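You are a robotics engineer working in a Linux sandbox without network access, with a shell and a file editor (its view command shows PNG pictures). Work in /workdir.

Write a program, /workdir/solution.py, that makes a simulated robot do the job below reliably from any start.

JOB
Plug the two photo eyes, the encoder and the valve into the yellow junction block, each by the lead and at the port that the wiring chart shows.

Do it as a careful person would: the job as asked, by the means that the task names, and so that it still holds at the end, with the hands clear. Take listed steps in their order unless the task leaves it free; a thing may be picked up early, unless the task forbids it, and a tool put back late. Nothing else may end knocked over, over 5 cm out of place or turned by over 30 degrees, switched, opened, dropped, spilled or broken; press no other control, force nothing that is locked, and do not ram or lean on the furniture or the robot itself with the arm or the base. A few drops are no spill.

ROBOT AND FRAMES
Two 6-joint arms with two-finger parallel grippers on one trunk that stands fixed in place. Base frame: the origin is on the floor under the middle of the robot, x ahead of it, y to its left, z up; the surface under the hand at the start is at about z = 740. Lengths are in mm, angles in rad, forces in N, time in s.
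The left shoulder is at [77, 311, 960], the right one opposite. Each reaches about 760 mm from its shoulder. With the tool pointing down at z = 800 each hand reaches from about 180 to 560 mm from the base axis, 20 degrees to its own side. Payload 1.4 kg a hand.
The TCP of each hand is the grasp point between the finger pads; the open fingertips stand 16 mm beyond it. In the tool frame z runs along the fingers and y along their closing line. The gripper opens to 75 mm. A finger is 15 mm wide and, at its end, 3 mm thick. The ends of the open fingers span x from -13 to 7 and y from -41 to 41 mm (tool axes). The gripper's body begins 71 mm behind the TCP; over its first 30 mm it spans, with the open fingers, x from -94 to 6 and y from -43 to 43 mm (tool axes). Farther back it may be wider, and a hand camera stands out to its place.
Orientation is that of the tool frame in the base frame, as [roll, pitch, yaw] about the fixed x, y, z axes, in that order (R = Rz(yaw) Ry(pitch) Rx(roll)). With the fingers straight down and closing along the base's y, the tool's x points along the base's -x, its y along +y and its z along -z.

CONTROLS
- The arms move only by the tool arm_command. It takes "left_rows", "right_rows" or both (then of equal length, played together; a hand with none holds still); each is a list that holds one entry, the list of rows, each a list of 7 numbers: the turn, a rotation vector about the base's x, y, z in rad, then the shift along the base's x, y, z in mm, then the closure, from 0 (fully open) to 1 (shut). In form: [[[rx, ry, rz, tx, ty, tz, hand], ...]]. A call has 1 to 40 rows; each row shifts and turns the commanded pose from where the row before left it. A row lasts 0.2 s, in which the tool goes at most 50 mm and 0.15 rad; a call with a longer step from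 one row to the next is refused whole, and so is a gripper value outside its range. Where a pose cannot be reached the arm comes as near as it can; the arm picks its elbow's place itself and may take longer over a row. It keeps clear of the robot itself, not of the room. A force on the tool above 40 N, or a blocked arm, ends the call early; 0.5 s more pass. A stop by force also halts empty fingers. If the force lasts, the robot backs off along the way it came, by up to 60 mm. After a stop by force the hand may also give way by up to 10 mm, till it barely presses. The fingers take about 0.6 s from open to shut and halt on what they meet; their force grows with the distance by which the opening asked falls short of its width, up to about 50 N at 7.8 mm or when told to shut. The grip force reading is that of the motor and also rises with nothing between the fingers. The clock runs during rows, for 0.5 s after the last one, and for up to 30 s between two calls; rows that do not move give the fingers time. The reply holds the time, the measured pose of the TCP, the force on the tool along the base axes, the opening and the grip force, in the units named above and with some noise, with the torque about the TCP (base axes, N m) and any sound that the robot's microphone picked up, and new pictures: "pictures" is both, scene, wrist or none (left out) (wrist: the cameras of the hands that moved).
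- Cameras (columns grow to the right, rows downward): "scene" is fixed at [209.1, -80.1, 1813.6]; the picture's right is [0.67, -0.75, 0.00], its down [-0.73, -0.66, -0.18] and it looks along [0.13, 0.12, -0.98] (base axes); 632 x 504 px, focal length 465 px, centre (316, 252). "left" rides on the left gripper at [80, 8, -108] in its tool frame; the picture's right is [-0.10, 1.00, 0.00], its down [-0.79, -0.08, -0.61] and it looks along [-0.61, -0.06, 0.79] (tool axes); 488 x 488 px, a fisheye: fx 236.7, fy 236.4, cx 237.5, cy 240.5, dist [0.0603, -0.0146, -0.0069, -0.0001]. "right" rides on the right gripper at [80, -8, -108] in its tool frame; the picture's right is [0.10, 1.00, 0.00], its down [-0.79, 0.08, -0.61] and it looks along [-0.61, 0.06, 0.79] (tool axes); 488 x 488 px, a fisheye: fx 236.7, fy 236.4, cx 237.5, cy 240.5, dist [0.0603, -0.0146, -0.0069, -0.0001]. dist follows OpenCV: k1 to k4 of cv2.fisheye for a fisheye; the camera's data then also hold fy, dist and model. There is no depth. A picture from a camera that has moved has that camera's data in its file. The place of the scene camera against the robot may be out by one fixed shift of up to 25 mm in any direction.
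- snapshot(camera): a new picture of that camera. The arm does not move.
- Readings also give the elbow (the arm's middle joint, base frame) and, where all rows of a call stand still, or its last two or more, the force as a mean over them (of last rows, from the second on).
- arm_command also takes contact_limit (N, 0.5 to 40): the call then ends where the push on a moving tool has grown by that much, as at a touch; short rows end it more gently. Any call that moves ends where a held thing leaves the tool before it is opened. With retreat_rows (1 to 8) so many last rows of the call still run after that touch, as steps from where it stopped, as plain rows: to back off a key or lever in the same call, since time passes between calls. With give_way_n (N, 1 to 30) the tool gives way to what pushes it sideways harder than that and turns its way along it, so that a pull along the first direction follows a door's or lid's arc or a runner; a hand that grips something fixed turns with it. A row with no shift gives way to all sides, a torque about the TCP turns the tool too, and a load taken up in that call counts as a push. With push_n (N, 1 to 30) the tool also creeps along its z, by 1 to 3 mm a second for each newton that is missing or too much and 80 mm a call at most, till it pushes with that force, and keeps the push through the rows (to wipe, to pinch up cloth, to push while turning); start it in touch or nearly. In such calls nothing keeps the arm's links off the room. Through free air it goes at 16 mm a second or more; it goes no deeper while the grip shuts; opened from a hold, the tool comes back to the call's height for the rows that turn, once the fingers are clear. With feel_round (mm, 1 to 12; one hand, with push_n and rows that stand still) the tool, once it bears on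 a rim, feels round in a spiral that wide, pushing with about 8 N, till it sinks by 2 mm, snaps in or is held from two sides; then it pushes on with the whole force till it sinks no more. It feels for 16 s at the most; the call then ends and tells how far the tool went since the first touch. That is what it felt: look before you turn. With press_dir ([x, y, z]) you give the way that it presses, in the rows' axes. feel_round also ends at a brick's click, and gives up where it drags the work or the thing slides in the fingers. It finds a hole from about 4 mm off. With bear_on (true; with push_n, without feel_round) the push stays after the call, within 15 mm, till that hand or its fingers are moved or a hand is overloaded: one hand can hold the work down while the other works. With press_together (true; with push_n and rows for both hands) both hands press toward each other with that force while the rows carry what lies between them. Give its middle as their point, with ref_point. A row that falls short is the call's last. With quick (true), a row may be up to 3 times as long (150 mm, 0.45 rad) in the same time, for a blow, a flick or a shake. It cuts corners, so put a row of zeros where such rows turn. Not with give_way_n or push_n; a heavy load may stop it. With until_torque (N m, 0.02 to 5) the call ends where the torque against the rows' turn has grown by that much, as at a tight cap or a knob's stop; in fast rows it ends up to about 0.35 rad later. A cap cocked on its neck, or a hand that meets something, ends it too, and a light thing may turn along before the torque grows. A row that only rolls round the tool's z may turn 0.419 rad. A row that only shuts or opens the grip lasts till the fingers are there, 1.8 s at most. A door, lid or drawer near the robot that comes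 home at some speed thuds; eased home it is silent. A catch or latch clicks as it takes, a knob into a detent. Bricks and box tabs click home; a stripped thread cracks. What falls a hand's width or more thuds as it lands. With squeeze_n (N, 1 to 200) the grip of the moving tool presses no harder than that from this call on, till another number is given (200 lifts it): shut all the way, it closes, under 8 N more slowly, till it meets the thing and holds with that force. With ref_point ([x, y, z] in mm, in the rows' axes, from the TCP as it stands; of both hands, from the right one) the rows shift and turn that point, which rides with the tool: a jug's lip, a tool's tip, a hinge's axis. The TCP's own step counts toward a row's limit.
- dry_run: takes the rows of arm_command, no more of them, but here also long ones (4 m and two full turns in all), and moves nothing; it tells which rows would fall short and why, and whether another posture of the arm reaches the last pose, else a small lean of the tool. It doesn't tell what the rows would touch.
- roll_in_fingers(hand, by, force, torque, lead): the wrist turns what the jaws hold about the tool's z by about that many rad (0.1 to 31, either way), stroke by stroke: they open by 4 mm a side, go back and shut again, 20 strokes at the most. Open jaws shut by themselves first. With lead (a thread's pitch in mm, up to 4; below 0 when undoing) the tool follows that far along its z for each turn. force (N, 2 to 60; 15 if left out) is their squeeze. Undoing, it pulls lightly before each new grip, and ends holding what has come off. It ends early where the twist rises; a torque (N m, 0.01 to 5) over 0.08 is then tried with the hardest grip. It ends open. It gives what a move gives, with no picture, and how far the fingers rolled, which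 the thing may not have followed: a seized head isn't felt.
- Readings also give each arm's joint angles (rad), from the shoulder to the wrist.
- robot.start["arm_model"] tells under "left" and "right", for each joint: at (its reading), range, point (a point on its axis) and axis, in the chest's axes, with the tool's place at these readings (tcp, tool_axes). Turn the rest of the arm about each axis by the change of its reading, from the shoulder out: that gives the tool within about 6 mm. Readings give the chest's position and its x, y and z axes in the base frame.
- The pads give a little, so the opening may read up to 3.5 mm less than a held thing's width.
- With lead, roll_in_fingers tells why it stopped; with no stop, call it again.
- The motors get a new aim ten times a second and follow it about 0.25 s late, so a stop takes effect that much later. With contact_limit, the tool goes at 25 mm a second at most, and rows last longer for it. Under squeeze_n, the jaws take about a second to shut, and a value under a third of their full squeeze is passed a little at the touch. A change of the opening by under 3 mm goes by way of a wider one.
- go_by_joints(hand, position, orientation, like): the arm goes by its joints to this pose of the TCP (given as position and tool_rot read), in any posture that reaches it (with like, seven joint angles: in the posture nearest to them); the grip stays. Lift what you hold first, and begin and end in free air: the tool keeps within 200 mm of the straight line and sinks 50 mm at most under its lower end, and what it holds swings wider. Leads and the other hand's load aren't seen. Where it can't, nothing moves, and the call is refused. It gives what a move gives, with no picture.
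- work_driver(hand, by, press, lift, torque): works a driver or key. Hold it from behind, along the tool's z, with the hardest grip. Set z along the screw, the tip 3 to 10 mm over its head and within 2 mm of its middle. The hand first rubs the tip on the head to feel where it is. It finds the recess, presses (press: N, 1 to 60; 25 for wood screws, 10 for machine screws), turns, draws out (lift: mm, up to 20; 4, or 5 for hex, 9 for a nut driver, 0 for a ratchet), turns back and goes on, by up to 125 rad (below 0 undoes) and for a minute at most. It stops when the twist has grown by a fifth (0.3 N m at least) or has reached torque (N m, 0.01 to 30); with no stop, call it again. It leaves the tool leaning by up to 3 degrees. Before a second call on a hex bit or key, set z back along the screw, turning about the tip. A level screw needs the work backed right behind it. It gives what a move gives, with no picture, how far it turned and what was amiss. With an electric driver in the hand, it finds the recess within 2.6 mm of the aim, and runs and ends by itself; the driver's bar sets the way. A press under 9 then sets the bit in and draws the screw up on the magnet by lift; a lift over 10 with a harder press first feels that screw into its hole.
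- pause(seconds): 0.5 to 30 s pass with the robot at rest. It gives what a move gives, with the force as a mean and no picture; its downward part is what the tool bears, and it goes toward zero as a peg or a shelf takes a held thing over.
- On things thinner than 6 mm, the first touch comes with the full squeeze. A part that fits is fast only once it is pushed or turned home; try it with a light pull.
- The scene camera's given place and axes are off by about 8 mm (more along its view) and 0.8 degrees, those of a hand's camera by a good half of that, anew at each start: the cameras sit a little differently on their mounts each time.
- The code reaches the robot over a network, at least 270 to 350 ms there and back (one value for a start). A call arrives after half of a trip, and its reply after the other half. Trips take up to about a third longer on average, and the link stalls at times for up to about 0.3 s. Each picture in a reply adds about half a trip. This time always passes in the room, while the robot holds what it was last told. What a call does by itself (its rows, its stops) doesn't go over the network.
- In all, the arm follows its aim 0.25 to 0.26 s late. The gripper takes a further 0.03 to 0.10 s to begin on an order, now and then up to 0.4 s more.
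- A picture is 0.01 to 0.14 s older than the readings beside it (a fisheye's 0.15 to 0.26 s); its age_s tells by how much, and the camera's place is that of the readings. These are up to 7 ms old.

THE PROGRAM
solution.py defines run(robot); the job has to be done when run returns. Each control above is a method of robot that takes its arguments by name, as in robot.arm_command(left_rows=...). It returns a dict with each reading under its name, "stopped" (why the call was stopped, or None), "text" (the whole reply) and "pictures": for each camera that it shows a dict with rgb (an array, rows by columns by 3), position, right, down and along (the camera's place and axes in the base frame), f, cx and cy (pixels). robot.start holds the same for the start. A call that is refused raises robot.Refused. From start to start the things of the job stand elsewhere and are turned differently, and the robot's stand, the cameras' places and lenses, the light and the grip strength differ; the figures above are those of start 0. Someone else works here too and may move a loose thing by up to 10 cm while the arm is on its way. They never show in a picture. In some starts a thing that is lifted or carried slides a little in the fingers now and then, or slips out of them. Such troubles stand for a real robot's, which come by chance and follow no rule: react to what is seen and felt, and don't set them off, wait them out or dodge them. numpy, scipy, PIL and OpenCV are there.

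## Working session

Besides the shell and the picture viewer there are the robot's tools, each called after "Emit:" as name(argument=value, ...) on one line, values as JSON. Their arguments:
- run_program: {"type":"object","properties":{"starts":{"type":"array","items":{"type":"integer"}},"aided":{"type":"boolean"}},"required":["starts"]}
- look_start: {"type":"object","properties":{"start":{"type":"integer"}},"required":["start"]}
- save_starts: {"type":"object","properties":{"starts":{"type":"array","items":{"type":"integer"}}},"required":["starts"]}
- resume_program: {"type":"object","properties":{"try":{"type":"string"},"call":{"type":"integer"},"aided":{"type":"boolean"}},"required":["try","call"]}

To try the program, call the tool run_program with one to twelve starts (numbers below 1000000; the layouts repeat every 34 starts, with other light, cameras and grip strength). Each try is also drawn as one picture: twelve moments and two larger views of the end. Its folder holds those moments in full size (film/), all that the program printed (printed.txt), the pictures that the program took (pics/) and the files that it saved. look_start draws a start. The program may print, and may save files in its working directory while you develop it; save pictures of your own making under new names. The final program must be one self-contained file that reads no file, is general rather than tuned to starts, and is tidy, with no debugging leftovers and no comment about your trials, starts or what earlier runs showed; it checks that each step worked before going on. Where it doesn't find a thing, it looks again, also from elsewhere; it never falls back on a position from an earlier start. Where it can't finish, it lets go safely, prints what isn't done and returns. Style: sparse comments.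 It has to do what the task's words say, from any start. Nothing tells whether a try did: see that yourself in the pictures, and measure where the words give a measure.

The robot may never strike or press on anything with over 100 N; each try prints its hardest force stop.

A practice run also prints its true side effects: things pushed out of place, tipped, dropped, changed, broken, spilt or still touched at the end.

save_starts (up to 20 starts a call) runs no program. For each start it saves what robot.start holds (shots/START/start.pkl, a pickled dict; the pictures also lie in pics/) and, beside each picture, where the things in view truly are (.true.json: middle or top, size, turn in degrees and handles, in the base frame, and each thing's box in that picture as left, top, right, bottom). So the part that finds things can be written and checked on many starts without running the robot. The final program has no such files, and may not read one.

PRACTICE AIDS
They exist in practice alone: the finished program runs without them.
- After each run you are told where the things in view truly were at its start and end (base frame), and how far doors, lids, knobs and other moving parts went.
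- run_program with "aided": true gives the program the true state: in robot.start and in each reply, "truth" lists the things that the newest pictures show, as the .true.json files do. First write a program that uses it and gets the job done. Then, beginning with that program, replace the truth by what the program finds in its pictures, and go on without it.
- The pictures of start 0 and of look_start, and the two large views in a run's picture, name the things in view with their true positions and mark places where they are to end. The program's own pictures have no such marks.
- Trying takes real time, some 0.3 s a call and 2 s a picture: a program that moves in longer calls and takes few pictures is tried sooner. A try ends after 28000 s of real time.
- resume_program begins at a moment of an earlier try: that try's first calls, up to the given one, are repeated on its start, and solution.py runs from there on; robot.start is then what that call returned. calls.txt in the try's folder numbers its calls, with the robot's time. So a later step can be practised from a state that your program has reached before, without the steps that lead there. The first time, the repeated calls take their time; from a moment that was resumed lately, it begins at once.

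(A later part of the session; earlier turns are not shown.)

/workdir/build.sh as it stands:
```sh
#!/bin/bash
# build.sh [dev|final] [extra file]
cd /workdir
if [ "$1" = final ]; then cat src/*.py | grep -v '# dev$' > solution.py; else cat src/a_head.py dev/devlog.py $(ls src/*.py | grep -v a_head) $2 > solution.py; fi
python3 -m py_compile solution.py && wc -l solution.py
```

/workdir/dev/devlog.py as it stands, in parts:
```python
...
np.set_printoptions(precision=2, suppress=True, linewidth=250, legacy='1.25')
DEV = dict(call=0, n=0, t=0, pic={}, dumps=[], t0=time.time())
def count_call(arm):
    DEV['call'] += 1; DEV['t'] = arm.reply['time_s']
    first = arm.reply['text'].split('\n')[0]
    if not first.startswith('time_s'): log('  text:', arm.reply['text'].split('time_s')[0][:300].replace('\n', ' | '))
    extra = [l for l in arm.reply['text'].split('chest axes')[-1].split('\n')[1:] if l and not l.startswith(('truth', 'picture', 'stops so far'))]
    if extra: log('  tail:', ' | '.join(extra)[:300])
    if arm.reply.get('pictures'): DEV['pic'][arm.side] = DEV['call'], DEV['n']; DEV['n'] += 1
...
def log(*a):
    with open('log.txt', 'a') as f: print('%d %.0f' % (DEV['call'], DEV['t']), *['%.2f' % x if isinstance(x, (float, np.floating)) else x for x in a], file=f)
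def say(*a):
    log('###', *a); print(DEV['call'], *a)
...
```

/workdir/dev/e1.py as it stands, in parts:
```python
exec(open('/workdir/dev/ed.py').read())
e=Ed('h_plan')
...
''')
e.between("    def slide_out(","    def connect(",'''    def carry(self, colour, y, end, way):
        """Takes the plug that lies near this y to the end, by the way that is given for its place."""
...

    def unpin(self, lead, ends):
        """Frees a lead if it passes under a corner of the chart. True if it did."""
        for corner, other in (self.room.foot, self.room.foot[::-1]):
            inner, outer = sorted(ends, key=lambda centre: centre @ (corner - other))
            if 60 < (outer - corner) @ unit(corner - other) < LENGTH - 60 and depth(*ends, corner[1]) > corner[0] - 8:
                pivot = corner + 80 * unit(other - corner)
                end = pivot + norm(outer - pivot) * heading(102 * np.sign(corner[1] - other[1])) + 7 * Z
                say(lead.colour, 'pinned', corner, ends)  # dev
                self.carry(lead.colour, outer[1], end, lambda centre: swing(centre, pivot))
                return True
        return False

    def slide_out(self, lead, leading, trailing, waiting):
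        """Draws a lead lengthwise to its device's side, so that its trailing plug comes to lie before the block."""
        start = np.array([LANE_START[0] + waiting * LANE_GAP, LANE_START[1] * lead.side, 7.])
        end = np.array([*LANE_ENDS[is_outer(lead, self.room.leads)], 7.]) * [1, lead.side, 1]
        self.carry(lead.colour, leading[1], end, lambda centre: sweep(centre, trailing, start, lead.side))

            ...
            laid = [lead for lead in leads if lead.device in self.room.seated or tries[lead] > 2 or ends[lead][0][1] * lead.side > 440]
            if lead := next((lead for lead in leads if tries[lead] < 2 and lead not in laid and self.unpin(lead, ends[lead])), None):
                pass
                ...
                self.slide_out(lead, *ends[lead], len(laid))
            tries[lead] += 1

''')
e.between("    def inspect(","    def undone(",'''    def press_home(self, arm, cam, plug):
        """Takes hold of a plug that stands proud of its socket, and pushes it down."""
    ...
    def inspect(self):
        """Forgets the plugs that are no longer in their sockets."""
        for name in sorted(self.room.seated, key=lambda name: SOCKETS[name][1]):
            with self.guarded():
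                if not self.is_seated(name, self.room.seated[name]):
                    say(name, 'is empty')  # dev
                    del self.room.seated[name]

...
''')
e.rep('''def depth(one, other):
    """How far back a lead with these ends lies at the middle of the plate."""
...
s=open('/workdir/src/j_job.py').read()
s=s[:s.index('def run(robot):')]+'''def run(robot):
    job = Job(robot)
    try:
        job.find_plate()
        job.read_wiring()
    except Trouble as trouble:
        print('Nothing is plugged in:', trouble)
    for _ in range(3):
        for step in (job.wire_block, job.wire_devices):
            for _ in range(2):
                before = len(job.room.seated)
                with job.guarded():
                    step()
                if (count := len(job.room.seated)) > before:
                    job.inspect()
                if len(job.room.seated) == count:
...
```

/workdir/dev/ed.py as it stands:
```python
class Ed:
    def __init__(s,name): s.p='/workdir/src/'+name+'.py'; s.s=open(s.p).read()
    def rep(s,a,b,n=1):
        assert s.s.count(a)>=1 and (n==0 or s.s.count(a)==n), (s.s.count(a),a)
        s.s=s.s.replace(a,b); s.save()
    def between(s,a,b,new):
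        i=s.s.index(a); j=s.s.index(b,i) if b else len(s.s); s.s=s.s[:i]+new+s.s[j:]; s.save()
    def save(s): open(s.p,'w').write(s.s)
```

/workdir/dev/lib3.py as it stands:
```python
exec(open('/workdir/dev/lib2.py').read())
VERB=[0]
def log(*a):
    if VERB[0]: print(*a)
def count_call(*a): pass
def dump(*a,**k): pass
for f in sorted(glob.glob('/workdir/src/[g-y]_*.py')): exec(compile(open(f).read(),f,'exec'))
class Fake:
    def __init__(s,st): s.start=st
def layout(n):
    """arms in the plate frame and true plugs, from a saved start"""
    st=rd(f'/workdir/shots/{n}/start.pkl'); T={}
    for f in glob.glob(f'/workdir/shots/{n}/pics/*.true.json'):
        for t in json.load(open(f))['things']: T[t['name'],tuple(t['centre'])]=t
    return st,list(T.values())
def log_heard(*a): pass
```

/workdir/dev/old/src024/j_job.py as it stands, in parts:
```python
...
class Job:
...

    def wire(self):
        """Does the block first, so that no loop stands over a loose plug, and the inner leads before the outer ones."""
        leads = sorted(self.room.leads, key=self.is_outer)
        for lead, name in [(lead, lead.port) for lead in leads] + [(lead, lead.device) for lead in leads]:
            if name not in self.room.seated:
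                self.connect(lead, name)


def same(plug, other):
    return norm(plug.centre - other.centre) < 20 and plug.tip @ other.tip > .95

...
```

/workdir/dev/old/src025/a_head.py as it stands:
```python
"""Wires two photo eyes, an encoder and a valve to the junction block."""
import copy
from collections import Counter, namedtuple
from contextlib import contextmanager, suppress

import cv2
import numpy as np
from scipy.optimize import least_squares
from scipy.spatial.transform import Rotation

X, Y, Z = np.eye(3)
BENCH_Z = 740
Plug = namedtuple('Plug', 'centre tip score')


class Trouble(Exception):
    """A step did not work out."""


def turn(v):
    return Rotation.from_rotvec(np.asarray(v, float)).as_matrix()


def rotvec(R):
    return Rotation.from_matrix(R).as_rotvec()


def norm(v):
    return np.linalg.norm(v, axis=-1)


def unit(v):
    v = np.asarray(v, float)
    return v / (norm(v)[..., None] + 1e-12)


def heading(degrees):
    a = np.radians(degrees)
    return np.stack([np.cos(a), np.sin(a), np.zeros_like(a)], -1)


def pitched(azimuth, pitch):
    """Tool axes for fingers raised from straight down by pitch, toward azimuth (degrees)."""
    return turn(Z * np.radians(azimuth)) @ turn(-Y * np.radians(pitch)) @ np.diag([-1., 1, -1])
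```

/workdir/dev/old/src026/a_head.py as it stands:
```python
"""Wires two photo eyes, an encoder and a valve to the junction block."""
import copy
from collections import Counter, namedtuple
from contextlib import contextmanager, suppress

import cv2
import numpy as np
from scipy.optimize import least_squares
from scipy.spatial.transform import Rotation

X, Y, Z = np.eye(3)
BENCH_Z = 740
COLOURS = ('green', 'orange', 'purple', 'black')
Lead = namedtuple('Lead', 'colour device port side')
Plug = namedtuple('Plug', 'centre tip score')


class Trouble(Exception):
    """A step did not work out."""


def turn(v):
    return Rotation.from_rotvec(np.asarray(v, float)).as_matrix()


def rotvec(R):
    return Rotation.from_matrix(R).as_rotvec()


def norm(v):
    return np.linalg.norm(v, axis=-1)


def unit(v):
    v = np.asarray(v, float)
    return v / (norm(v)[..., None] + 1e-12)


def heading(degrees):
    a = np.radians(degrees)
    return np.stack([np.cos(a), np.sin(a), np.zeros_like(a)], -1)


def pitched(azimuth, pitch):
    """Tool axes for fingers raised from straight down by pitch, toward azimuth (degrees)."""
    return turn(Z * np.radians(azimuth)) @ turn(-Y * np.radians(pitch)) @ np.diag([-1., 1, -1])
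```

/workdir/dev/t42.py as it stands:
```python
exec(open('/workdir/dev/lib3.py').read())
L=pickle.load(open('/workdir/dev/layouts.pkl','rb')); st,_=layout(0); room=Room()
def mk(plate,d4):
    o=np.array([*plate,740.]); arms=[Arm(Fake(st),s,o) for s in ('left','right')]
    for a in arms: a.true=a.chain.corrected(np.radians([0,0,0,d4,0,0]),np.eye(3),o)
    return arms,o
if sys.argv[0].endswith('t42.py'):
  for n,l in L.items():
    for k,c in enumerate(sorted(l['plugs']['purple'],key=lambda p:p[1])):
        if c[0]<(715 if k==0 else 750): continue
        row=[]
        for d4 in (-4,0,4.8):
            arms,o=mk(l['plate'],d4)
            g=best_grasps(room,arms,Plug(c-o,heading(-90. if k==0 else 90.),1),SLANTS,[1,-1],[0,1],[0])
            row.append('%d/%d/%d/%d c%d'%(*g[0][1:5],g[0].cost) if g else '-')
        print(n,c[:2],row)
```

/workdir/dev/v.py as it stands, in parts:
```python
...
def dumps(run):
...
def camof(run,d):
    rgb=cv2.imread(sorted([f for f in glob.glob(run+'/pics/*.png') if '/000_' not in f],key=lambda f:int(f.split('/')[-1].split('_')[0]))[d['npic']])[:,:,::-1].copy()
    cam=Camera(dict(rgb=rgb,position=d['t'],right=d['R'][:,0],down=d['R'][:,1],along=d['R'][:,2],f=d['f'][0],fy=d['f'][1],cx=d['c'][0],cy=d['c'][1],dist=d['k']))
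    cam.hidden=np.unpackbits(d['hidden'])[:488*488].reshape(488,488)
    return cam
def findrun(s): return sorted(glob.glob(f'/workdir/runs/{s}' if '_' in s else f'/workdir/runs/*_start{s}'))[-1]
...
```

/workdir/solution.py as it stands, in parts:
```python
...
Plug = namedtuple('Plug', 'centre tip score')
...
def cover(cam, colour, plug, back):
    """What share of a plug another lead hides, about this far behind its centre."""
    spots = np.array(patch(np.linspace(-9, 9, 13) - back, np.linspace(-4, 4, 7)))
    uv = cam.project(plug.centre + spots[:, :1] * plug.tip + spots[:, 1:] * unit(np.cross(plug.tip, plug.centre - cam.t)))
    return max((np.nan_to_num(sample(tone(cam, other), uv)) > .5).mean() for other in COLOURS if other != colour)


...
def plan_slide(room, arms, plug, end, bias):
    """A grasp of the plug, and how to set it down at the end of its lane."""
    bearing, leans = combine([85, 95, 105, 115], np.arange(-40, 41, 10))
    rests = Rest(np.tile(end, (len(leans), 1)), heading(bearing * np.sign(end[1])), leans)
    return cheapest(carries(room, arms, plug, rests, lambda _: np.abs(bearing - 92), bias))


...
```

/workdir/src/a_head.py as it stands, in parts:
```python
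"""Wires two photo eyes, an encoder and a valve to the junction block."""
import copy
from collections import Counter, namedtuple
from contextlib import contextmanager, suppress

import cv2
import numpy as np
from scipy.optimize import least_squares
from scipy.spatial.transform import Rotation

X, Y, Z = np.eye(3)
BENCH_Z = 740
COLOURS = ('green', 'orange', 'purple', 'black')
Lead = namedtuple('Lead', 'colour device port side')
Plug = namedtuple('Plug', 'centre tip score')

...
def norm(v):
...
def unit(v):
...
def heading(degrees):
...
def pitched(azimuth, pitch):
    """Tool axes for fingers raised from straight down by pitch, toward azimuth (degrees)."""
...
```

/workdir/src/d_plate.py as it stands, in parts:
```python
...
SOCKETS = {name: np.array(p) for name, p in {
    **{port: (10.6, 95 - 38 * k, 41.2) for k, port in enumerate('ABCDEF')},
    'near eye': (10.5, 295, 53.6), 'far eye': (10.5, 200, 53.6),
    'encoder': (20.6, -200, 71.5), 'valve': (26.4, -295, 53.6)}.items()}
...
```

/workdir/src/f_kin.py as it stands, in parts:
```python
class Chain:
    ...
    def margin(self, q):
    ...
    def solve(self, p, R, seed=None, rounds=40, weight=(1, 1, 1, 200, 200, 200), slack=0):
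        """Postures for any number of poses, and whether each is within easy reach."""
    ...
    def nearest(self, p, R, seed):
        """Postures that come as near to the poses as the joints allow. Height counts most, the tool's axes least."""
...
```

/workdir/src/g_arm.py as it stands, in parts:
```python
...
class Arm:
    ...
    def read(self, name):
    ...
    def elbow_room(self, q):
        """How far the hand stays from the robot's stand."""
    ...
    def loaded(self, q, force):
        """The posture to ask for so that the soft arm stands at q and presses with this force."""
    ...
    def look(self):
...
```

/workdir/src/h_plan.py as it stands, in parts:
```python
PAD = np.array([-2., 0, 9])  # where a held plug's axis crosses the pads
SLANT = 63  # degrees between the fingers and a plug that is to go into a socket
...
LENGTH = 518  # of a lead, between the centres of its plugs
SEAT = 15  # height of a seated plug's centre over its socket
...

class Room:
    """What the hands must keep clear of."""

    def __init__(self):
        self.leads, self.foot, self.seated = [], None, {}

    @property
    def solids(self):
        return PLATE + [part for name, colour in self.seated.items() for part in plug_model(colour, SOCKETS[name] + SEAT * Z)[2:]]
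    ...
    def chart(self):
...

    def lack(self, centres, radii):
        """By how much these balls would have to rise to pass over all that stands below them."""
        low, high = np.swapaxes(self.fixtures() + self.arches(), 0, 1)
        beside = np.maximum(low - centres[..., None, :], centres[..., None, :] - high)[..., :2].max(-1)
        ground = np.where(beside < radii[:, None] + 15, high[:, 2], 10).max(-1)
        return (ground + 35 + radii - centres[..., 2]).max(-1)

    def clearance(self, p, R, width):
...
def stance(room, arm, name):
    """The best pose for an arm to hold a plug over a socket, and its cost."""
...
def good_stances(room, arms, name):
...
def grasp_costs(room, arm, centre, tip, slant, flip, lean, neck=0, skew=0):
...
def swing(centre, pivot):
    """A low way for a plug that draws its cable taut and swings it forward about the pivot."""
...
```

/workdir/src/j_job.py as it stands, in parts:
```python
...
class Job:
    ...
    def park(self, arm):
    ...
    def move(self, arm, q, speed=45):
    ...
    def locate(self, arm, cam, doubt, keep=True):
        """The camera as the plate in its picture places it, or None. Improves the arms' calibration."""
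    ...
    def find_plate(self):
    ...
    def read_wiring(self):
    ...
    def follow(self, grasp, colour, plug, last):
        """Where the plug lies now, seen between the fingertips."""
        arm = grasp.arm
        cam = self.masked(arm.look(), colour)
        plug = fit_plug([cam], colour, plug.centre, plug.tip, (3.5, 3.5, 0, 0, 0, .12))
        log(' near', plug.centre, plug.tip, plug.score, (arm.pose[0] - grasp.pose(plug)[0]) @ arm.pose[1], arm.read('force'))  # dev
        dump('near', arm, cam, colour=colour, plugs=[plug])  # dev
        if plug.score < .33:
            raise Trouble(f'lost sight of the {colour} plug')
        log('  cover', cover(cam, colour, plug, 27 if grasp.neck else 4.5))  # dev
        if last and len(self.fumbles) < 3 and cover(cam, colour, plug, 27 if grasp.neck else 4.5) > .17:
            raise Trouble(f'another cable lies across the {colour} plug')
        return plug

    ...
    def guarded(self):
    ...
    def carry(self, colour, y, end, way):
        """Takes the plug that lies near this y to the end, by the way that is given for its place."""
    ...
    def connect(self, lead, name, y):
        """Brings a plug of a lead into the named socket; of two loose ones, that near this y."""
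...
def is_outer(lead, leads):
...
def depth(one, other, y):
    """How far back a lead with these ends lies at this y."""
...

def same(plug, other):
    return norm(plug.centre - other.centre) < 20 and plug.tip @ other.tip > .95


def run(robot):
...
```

```bash
cd /workdir; export OMP_NUM_THREADS=1; cat > dev/e2.py <<'E'
exec(open('/workdir/dev/ed.py').read())
e=Ed('h_plan')
e.rep('''    def lack(''','''    def pinch(self, ends):
        """Where a lead with these ends passes under a corner of the chart and the end on that side, or None."""
        for corner, other in (self.foot, self.foot[::-1]):
            outward = unit(corner - other)
            end = max(ends, key=lambda centre: centre @ outward)
            if 60 < (end - corner) @ outward < LENGTH - 60 and depth(ends, corner[1]) > corner[0] - 8:
                return corner - 80 * outward, end
        return None

    def lack(''')
e.rep('''class Room:''','''def depth(ends, y):
    """How far back a lead with these ends lies at this y."""
    one, other = sorted(ends, key=lambda centre: centre[1])
    return np.interp(y, (one[1], other[1]), (one[0], other[0]))


class Room:''')
e=Ed('j_job')
e.between("def depth(","def same(","")
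e.between("    def unpin(","    def slide_out(",'''    def unpin(self, lead, pivot, centre):
        """Draws a lead forward from under the chart."""
        end = pivot + norm(centre - pivot) * heading(102 * np.sign(centre[1] - pivot[1])) + 7 * Z
        say(lead.colour, 'pinned', pivot, centre)  # dev
        self.carry(lead.colour, centre[1], end, lambda at: swing(at, pivot))

''')
e.between("            if lead := next((lead for lead in leads if tries","            tries[lead] += 1",'''            if lead := next((lead for lead in leads if lead not in laid and tries[lead] < 2 and self.room.pinch(ends[lead])), None):
                self.unpin(lead, *self.room.pinch(ends[lead]))
            elif lead := next((lead for lead in laid if not is_outer(lead, leads)), None):
                self.connect(lead, lead.port, ends[lead][1][1])
            else:
                lead = min((lead for lead in leads if lead not in laid), key=lambda lead: depth(ends[lead], 0))
                self.slide_out(lead, *ends[lead], len(laid))
''')
e.rep('''    def undone(''','''    def wire(self):
        """The block comes first, and is served again if a plug has come out of it."""
        for step in 3 * (self.wire_block, self.wire_block, self.wire_devices):
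            before = len(self.room.seated), self.patience
            with self.guarded():
                step()
            if (len(self.room.seated), self.patience) != before:
                self.inspect()

    def undone(''')
e.between("def run(robot):",None,'''def run(robot):
    job = Job(robot)
    DEV['job'] = job  # dev
    try:
        job.find_plate()
        job.read_wiring()
        job.wire()
    except Trouble as trouble:
        print('Nothing is plugged in:', trouble)
    for arm in job.arms:
        with job.guarded():
            job.park(arm)
    for line in job.undone():
        print('Not done:', line)
''')
s=open('/workdir/dev/devlog.py').read()
s=s.replace("    first = arm.reply","    if DEV['call'] == DEV['cap'] and 'job' in DEV: DEV['job'].patience = 0; say('CAP')\n    first = arm.reply").replace("dict(call=0,","dict(cap=900, call=0,")
open('/workdir/dev/devlog.py','w').write(s)
E
python3 dev/e2.py; ./build.sh dev
cat > dev/t54.py <<'E'
exec(open('/workdir/dev/t42.py').read().split("if sys.argv")[0])
np.set_printoptions(precision=0,suppress=True,linewidth=200)
for plate in ((330,-100),(330,60),(420,0),(500,-100),(500,60)):
    arms,o=mk(plate,2); row=[]
    for x,y,z in ((-90, -100, 330), (-90, 100, 330), (-40, -200, 380), (-40, 200, 380), (-30, -20, 270), (-30, 20, 270)):
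        arm=arms[0 if y>0 else 1]; R=np.array([pitched(0,55+m) for m in range(0,40,5)]); p=np.array((min(x,x+440-plate[0]),y,z))-R@arm.eye.t
        m=arm.solve(p,R)[1]; row.append('%d:%.2f'%((m>=0).argmax(),m.max()))
    print(plate,row)
    room=Room(); room.leads=[Lead('orange','near eye','C',1),Lead('green','far eye','A',1),Lead('purple','encoder','F',-1),Lead('black','valve','D',-1)]
    room.seated={n:l.colour for l in room.leads for n in (l.device,l.port)}; room.foot=np.array([(280,-200,0),(300,220,0.)]); row=[]
    for name in room.seated:
        S=good_stances(room,arms,name)
        if not S: row.append(name+' none'); continue
        arm,(p,R)=min(S.items(),key=lambda s:-s[0].sign*SOCKETS[name][1]); P=p+R@(0,0,-40)-25*Z
        q,m=arm.solve(P,R); row.append('%s %s az%d m%.2f c%d e%d'%(name[:4],arm.side[0],np.degrees(np.arctan2(R[1,2],R[0,2])),m,room.clearance(P,R,26),arm.elbow_room(q)))
    print('  ',' | '.join(row))
room=Room(); room.foot=np.array([(245,-110,0),(305,305,0.)])
pv,c=room.pinch([np.array([223,252,7.]),np.array([290,-259,7.])]); print(pv,c); print(swing(c,pv))
E
python3 dev/t54.py
```

```text
1619 solution.py
(330, -100) ['0:0.80', '0:0.50', '0:0.78', '0:0.61', '0:0.78', '0:0.41']
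   near l az40 m0.12 c30 e11 | C l az-50 m0.42 c25 e34 | far  r az65 m0.51 c29 e75 | A l az-50 m0.18 c30 e34 | enco r az-59 m0.11 c29 e72 | F r az-40 m0.12 c30 e12 | valv r az29 m0.35 c29 e218 | D r az-35 m0.02 c14 e1
(330, 60) ['0:0.57', '0:0.74', '0:0.67', '0:0.77', '0:0.52', '0:0.71']
   near l az-40 m0.34 c30 e196 | C l az35 m-1.00 c14 e1 | far  l az45 m0.30 c30 e23 | A l az40 m-1.00 c30 e11 | enco r az-35 m0.14 c29 e11 | F r az59 m0.12 c21 e62 | valv r az-40 m0.34 c30 e28 | D r az50 m0.29 c25 e34
(420, 0) ['0:0.70', '0:0.70', '0:0.70', '0:0.70', '0:0.63', '0:0.63']
   near l az0 m0.02 c30 e91 | C l az0 m0.60 c30 e58 | far  l az9 m0.21 c29 e62 | A l az0 m0.39 c30 e59 | enco r az0 m0.18 c30 e70 | F r az0 m0.39 c30 e59 | valv r az0 m0.08 c30 e103 | D r az0 m0.61 c30 e58
(500, -100) ['0:0.80', '0:0.52', '0:0.70', '0:0.58', '0:0.78', '1:0.44']
   near l az0 m0.41 c30 e140 | C l az0 m0.53 c30 e138 | far  l az0 m0.62 c30 e139 | A l az0 m0.70 c30 e139 | enco r az0 m0.39 c30 e169 | F r az0 m0.40 c30 e140 | valv r az0 m0.46 c30 e231 | D r az0 m0.56 c30 e140
(500, 60) ['0:0.59', '0:0.78', '0:0.62', '0:0.69', '0:0.53', '0:0.73']
   near l az0 m0.35 c30 e192 | C l az0 m0.67 c30 e139 | far  l az0 m0.34 c30 e146 | A l az0 m0.48 c30 e140 | enco r az0 m0.58 c30 e150 | F r az0 m0.76 c30 e139 | valv r az0 m0.42 c30 e157 | D r az0 m0.63 c30 e138
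[256. -31.   0.] [ 290. -259.    7.]
[[ 290. -259.   20.]
 [ 259. -265.   26.]
 [ 227. -268.   32.]
 [ 194. -265.   38.]
 [ 160. -258.   44.]
 [ 124. -244.   50.]]
```

```bash
cd /workdir; export OMP_NUM_THREADS=1; cat > dev/e3.py <<'E'
exec(open('/workdir/dev/ed.py').read())
e=Ed('h_plan')
e.between("def stance(","def grasp_costs(",'''def stance(room, arm, name, rise=50, back=0):
    """The best way for an arm to hold a plug in a socket, as the pose this far above and behind that, and its cost."""
    azimuths = np.arange(-75, 76, 5.)
    R = np.array([pitched(azimuth, SLANT) for azimuth in azimuths])
    p = SOCKETS[name] + (SEAT + 4.5) * Z - R @ PAD
    ready = p + rise * Z - back * R[..., 2]
    (low, margin), (high, above) = (arm.solve(at, R) for at in (p, ready))
    pressing = arm.loaded(low, -17 * Z)
    cost = np.abs(azimuths) / 3 + 100 * np.maximum(.25 - np.min([margin, above, arm.true.margin(pressing)], 0), 0)
    cost += 3 * np.maximum(12 - room.clearance(p, R, 24), 0) + 2 * np.maximum(15 - arm.elbow_room([pressing, high]).min(0), 0)
    cost += 1000 * (margin < 0) + 2000 * (above < 0)
    k = cost.argmin()
    log('stance', name, arm.side, azimuths[k], cost[k])  # dev
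    return (ready[k], R[k]), cost[k]


def good_stances(room, arms, name):
    options = {arm: stance(room, arm, name) for arm in arms}
    limit = np.clip(min(cost for _, cost in options.values()) + 8, 30, 1000)
    return {arm: pose for arm, (pose, cost) in options.items() if cost < limit}


def lookout(room, arms, name):
    """An arm and its pose for seeing a seated plug from the side."""
    options = {arm: stance(room, arm, name, 25, 38) for arm in arms}
    arm = min(arms, key=lambda arm: options[arm][1] + 10 * (arm.sign * SOCKETS[name][1] < 0))
    return (arm, *options[arm][0])


''')
e=Ed('j_job')
e.between("        arm, (p, R) = min(good_stances","            cam = self.locate(arm, arm.look(), .8",'''        arm, p, R = lookout(self.room, self.arms, name)
        arm.width = 26
        for rise, aside in ((0, 0), (15, 25), (35, -25), (65, 0)):
            self.move(arm, arm.nearest(p + aside * R[:, 1] + rise * Z, R, arm.solve(p, R)[0]))
''')
E
python3 dev/e3.py; ./build.sh dev
python3 - <<'E'
s=open('/workdir/dev/t54.py').read()
i=s.index("        S=good_stances"); j=s.index("        q,m=arm.solve(P,R)")
s=s[:i]+"        arm,P,R=lookout(room,arms,name)\n"+s[j:]
open('/workdir/dev/t54.py','w').write(s)
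E
python3 dev/t54.py | grep '|'
```

```text
1627 solution.py
   near l az-70 m0.34 c27 e127 | C l az-50 m0.43 c24 e35 | far  r az65 m0.52 c27 e75 | A l az-50 m0.19 c28 e35 | enco r az-55 m0.30 c28 e60 | F l az-45 m0.74 c28 e22 | valv r az29 m0.35 c27 e218 | D l az-45 m0.59 c7 e22
   near l az-40 m0.34 c28 e195 | C r az45 m0.44 c7 e23 | far  l az45 m0.32 c29 e25 | A r az45 m0.74 c28 e22 | enco r az75 m0.39 c27 e132 | F l az-50 m0.28 c24 e35 | valv r az-40 m0.34 c28 e30 | D r az50 m0.30 c24 e35
   near l az29 m0.23 c27 e87 | C l az0 m0.61 c28 e60 | far  l az15 m0.27 c27 e68 | A l az0 m0.39 c28 e61 | enco r az-9 m0.27 c27 e74 | F r az0 m0.39 c28 e61 | valv r az-25 m0.23 c27 e95 | D r az0 m0.61 c28 e60
   near l az0 m0.42 c28 e142 | C l az0 m0.53 c28 e140 | far  l az0 m0.63 c28 e141 | A l az0 m0.70 c28 e140 | enco r az0 m0.39 c28 e171 | F r az0 m0.41 c28 e142 | valv r az0 m0.46 c28 e232 | D r az0 m0.57 c28 e141
   near l az0 m0.35 c28 e193 | C l az0 m0.68 c28 e141 | far  l az0 m0.34 c28 e147 | A l az0 m0.48 c28 e142 | enco r az0 m0.58 c28 e152 | F r az0 m0.76 c28 e141 | valv r az0 m0.43 c28 e159 | D r az0 m0.63 c28 e140
```

```bash
cd /workdir; export OMP_NUM_THREADS=1; python3 - <<'E'
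exec(open('/workdir/dev/ed.py').read())
e=Ed('h_plan')
e.rep("cost += 3 * np.maximum(12 - room.clearance(p, R, 24), 0) + 2 * np.maximum(15 - arm.elbow_room([pressing, high]).min(0), 0)","cost += 3 * np.maximum(12 - room.clearance(np.array([p, ready]), R, 24).min(0), 0) + 2 * np.maximum(15 - arm.elbow_room([pressing, high]).min(0), 0)")
E
./build.sh dev; python3 dev/t54.py | grep '|' | head -2; python3 -m pyflakes solution.py 2>&1 | head; cat > dev/t55.py <<'E'
exec(open('/workdir/dev/v.py').read().split("if __name__")[0])
# exercise the new job code on stored pictures
run=findrun('025_start38'); D=dumps(run); d=[d for d in D if d['tag']=='near' and d['call']==200][0]
cam=camof(run,d); print('cover',cover(cam,'orange',Plug(*d['plugs'][0]),4.5))
vals=[]
for run in sorted(glob.glob('/workdir/runs/025_*'))[:5]:
    D=dumps(run)
    for k,d in enumerate(D[:-1]):
        if d['tag']=='near' and D[k+1]['tag']=='shut' and d['plugs']: vals.append(cover(camof(run,d),d['colour'],Plug(*d['plugs'][0]),27 if D[k+1]['width']<9 else 4.5))
print(np.sort(vals)[-8:],len(vals))
exec(open('/workdir/dev/t42.py').read().split("if sys.argv")[0].split('\n',1)[1])
import time
for n,foot,c in ((12,[(245,-110,0),(305,305,0.)],(290,-259,7.)),(23,[(315,-305,0),(275,113,0.)],(337,282,7.)),(26,[(262,-155,0),(300,263,0.)],(308,-332,7.))):
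    arms,o=mk(L[n]['plate'][:2],2); room=Room(); room.foot=np.array(foot)
    ends=[np.r_[np.array(p)[:2]-o[:2],7] for p in L[n]['plugs']['purple']]; pv,c=room.pinch(ends)
    end = pv + norm(c - pv) * heading(102 * np.sign(c[1] - pv[1])) + 7 * Z
    t=time.time(); g,r=plan_slide(room,arms,Plug(c,heading(85.*np.sign(c[1])),1),end,lambda g:0); print(n,pv,c,end,g.arm.side,g[1:],r,time.time()-t)
E
python3 dev/t55.py
```

```text
1627 solution.py
   near l az-70 m0.34 c27 e127 | C l az-50 m0.43 c24 e35 | far  r az65 m0.52 c27 e75 | A l az-50 m0.19 c28 e35 | enco r az-55 m0.30 c28 e60 | F l az-45 m0.74 c28 e22 | valv r az29 m0.35 c27 e218 | D l az-45 m0.59 c7 e22
   near l az-40 m0.34 c28 e195 | C r az45 m0.44 c7 e23 | far  l az45 m0.32 c29 e25 | A r az45 m0.74 c28 e22 | enco r az75 m0.39 c27 e132 | F l az-50 m0.28 c24 e35 | valv r az-40 m0.34 c28 e30 | D r az50 m0.30 c24 e35
python3.13: No module named pyflakes
cover 0.15384615384615385
[0.   0.   0.   0.   0.   0.   0.07 0.15] 97
12 [256.45 -30.82   0.  ] [ 289.96 -258.93    7.  ] [ 208.49 -256.45    7.  ] right (np.int64(75), np.int64(1), np.float64(15.0), np.int64(0), np.int64(0), np.float64(15.5)) Rest(centre=array([ 208.49, -256.45,    7.  ]), tip=array([-0.09, -1.  ,  0.  ]), lean=np.int64(0)) 2.4378015995025635
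23 [282.62  33.36   0.  ] [336.64 281.54   7.  ] [229.79 281.9    7.  ] left (np.int64(102), np.int64(1), np.float64(-50.0), np.int64(1), np.int64(0), np.float64(68.42344018335673)) Rest(centre=array([229.79, 281.9 ,   7.  ]), tip=array([-0.09,  1.  ,  0.  ]), lean=np.int64(-20)) 1.9086377620697021
26 [269.24 -75.33   0.  ] [ 307.53 -332.06    7.  ] [ 215.26 -329.32    7.  ] right (np.int64(88), np.int64(1), np.float64(40.0), np.int64(1), np.int64(0), np.float64(57.4)) Rest(centre=array([ 215.26, -329.32,    7.  ]), tip=array([-0.09, -1.  ,  0.  ]), lean=np.int64(20)) 2.353889226913452
```

```bash
cd /workdir; sed -i 's/else 4.5) > .17:/else 4.5) > .11:/' src/j_job.py; ./build.sh dev
```

```text
1627 solution.py
```

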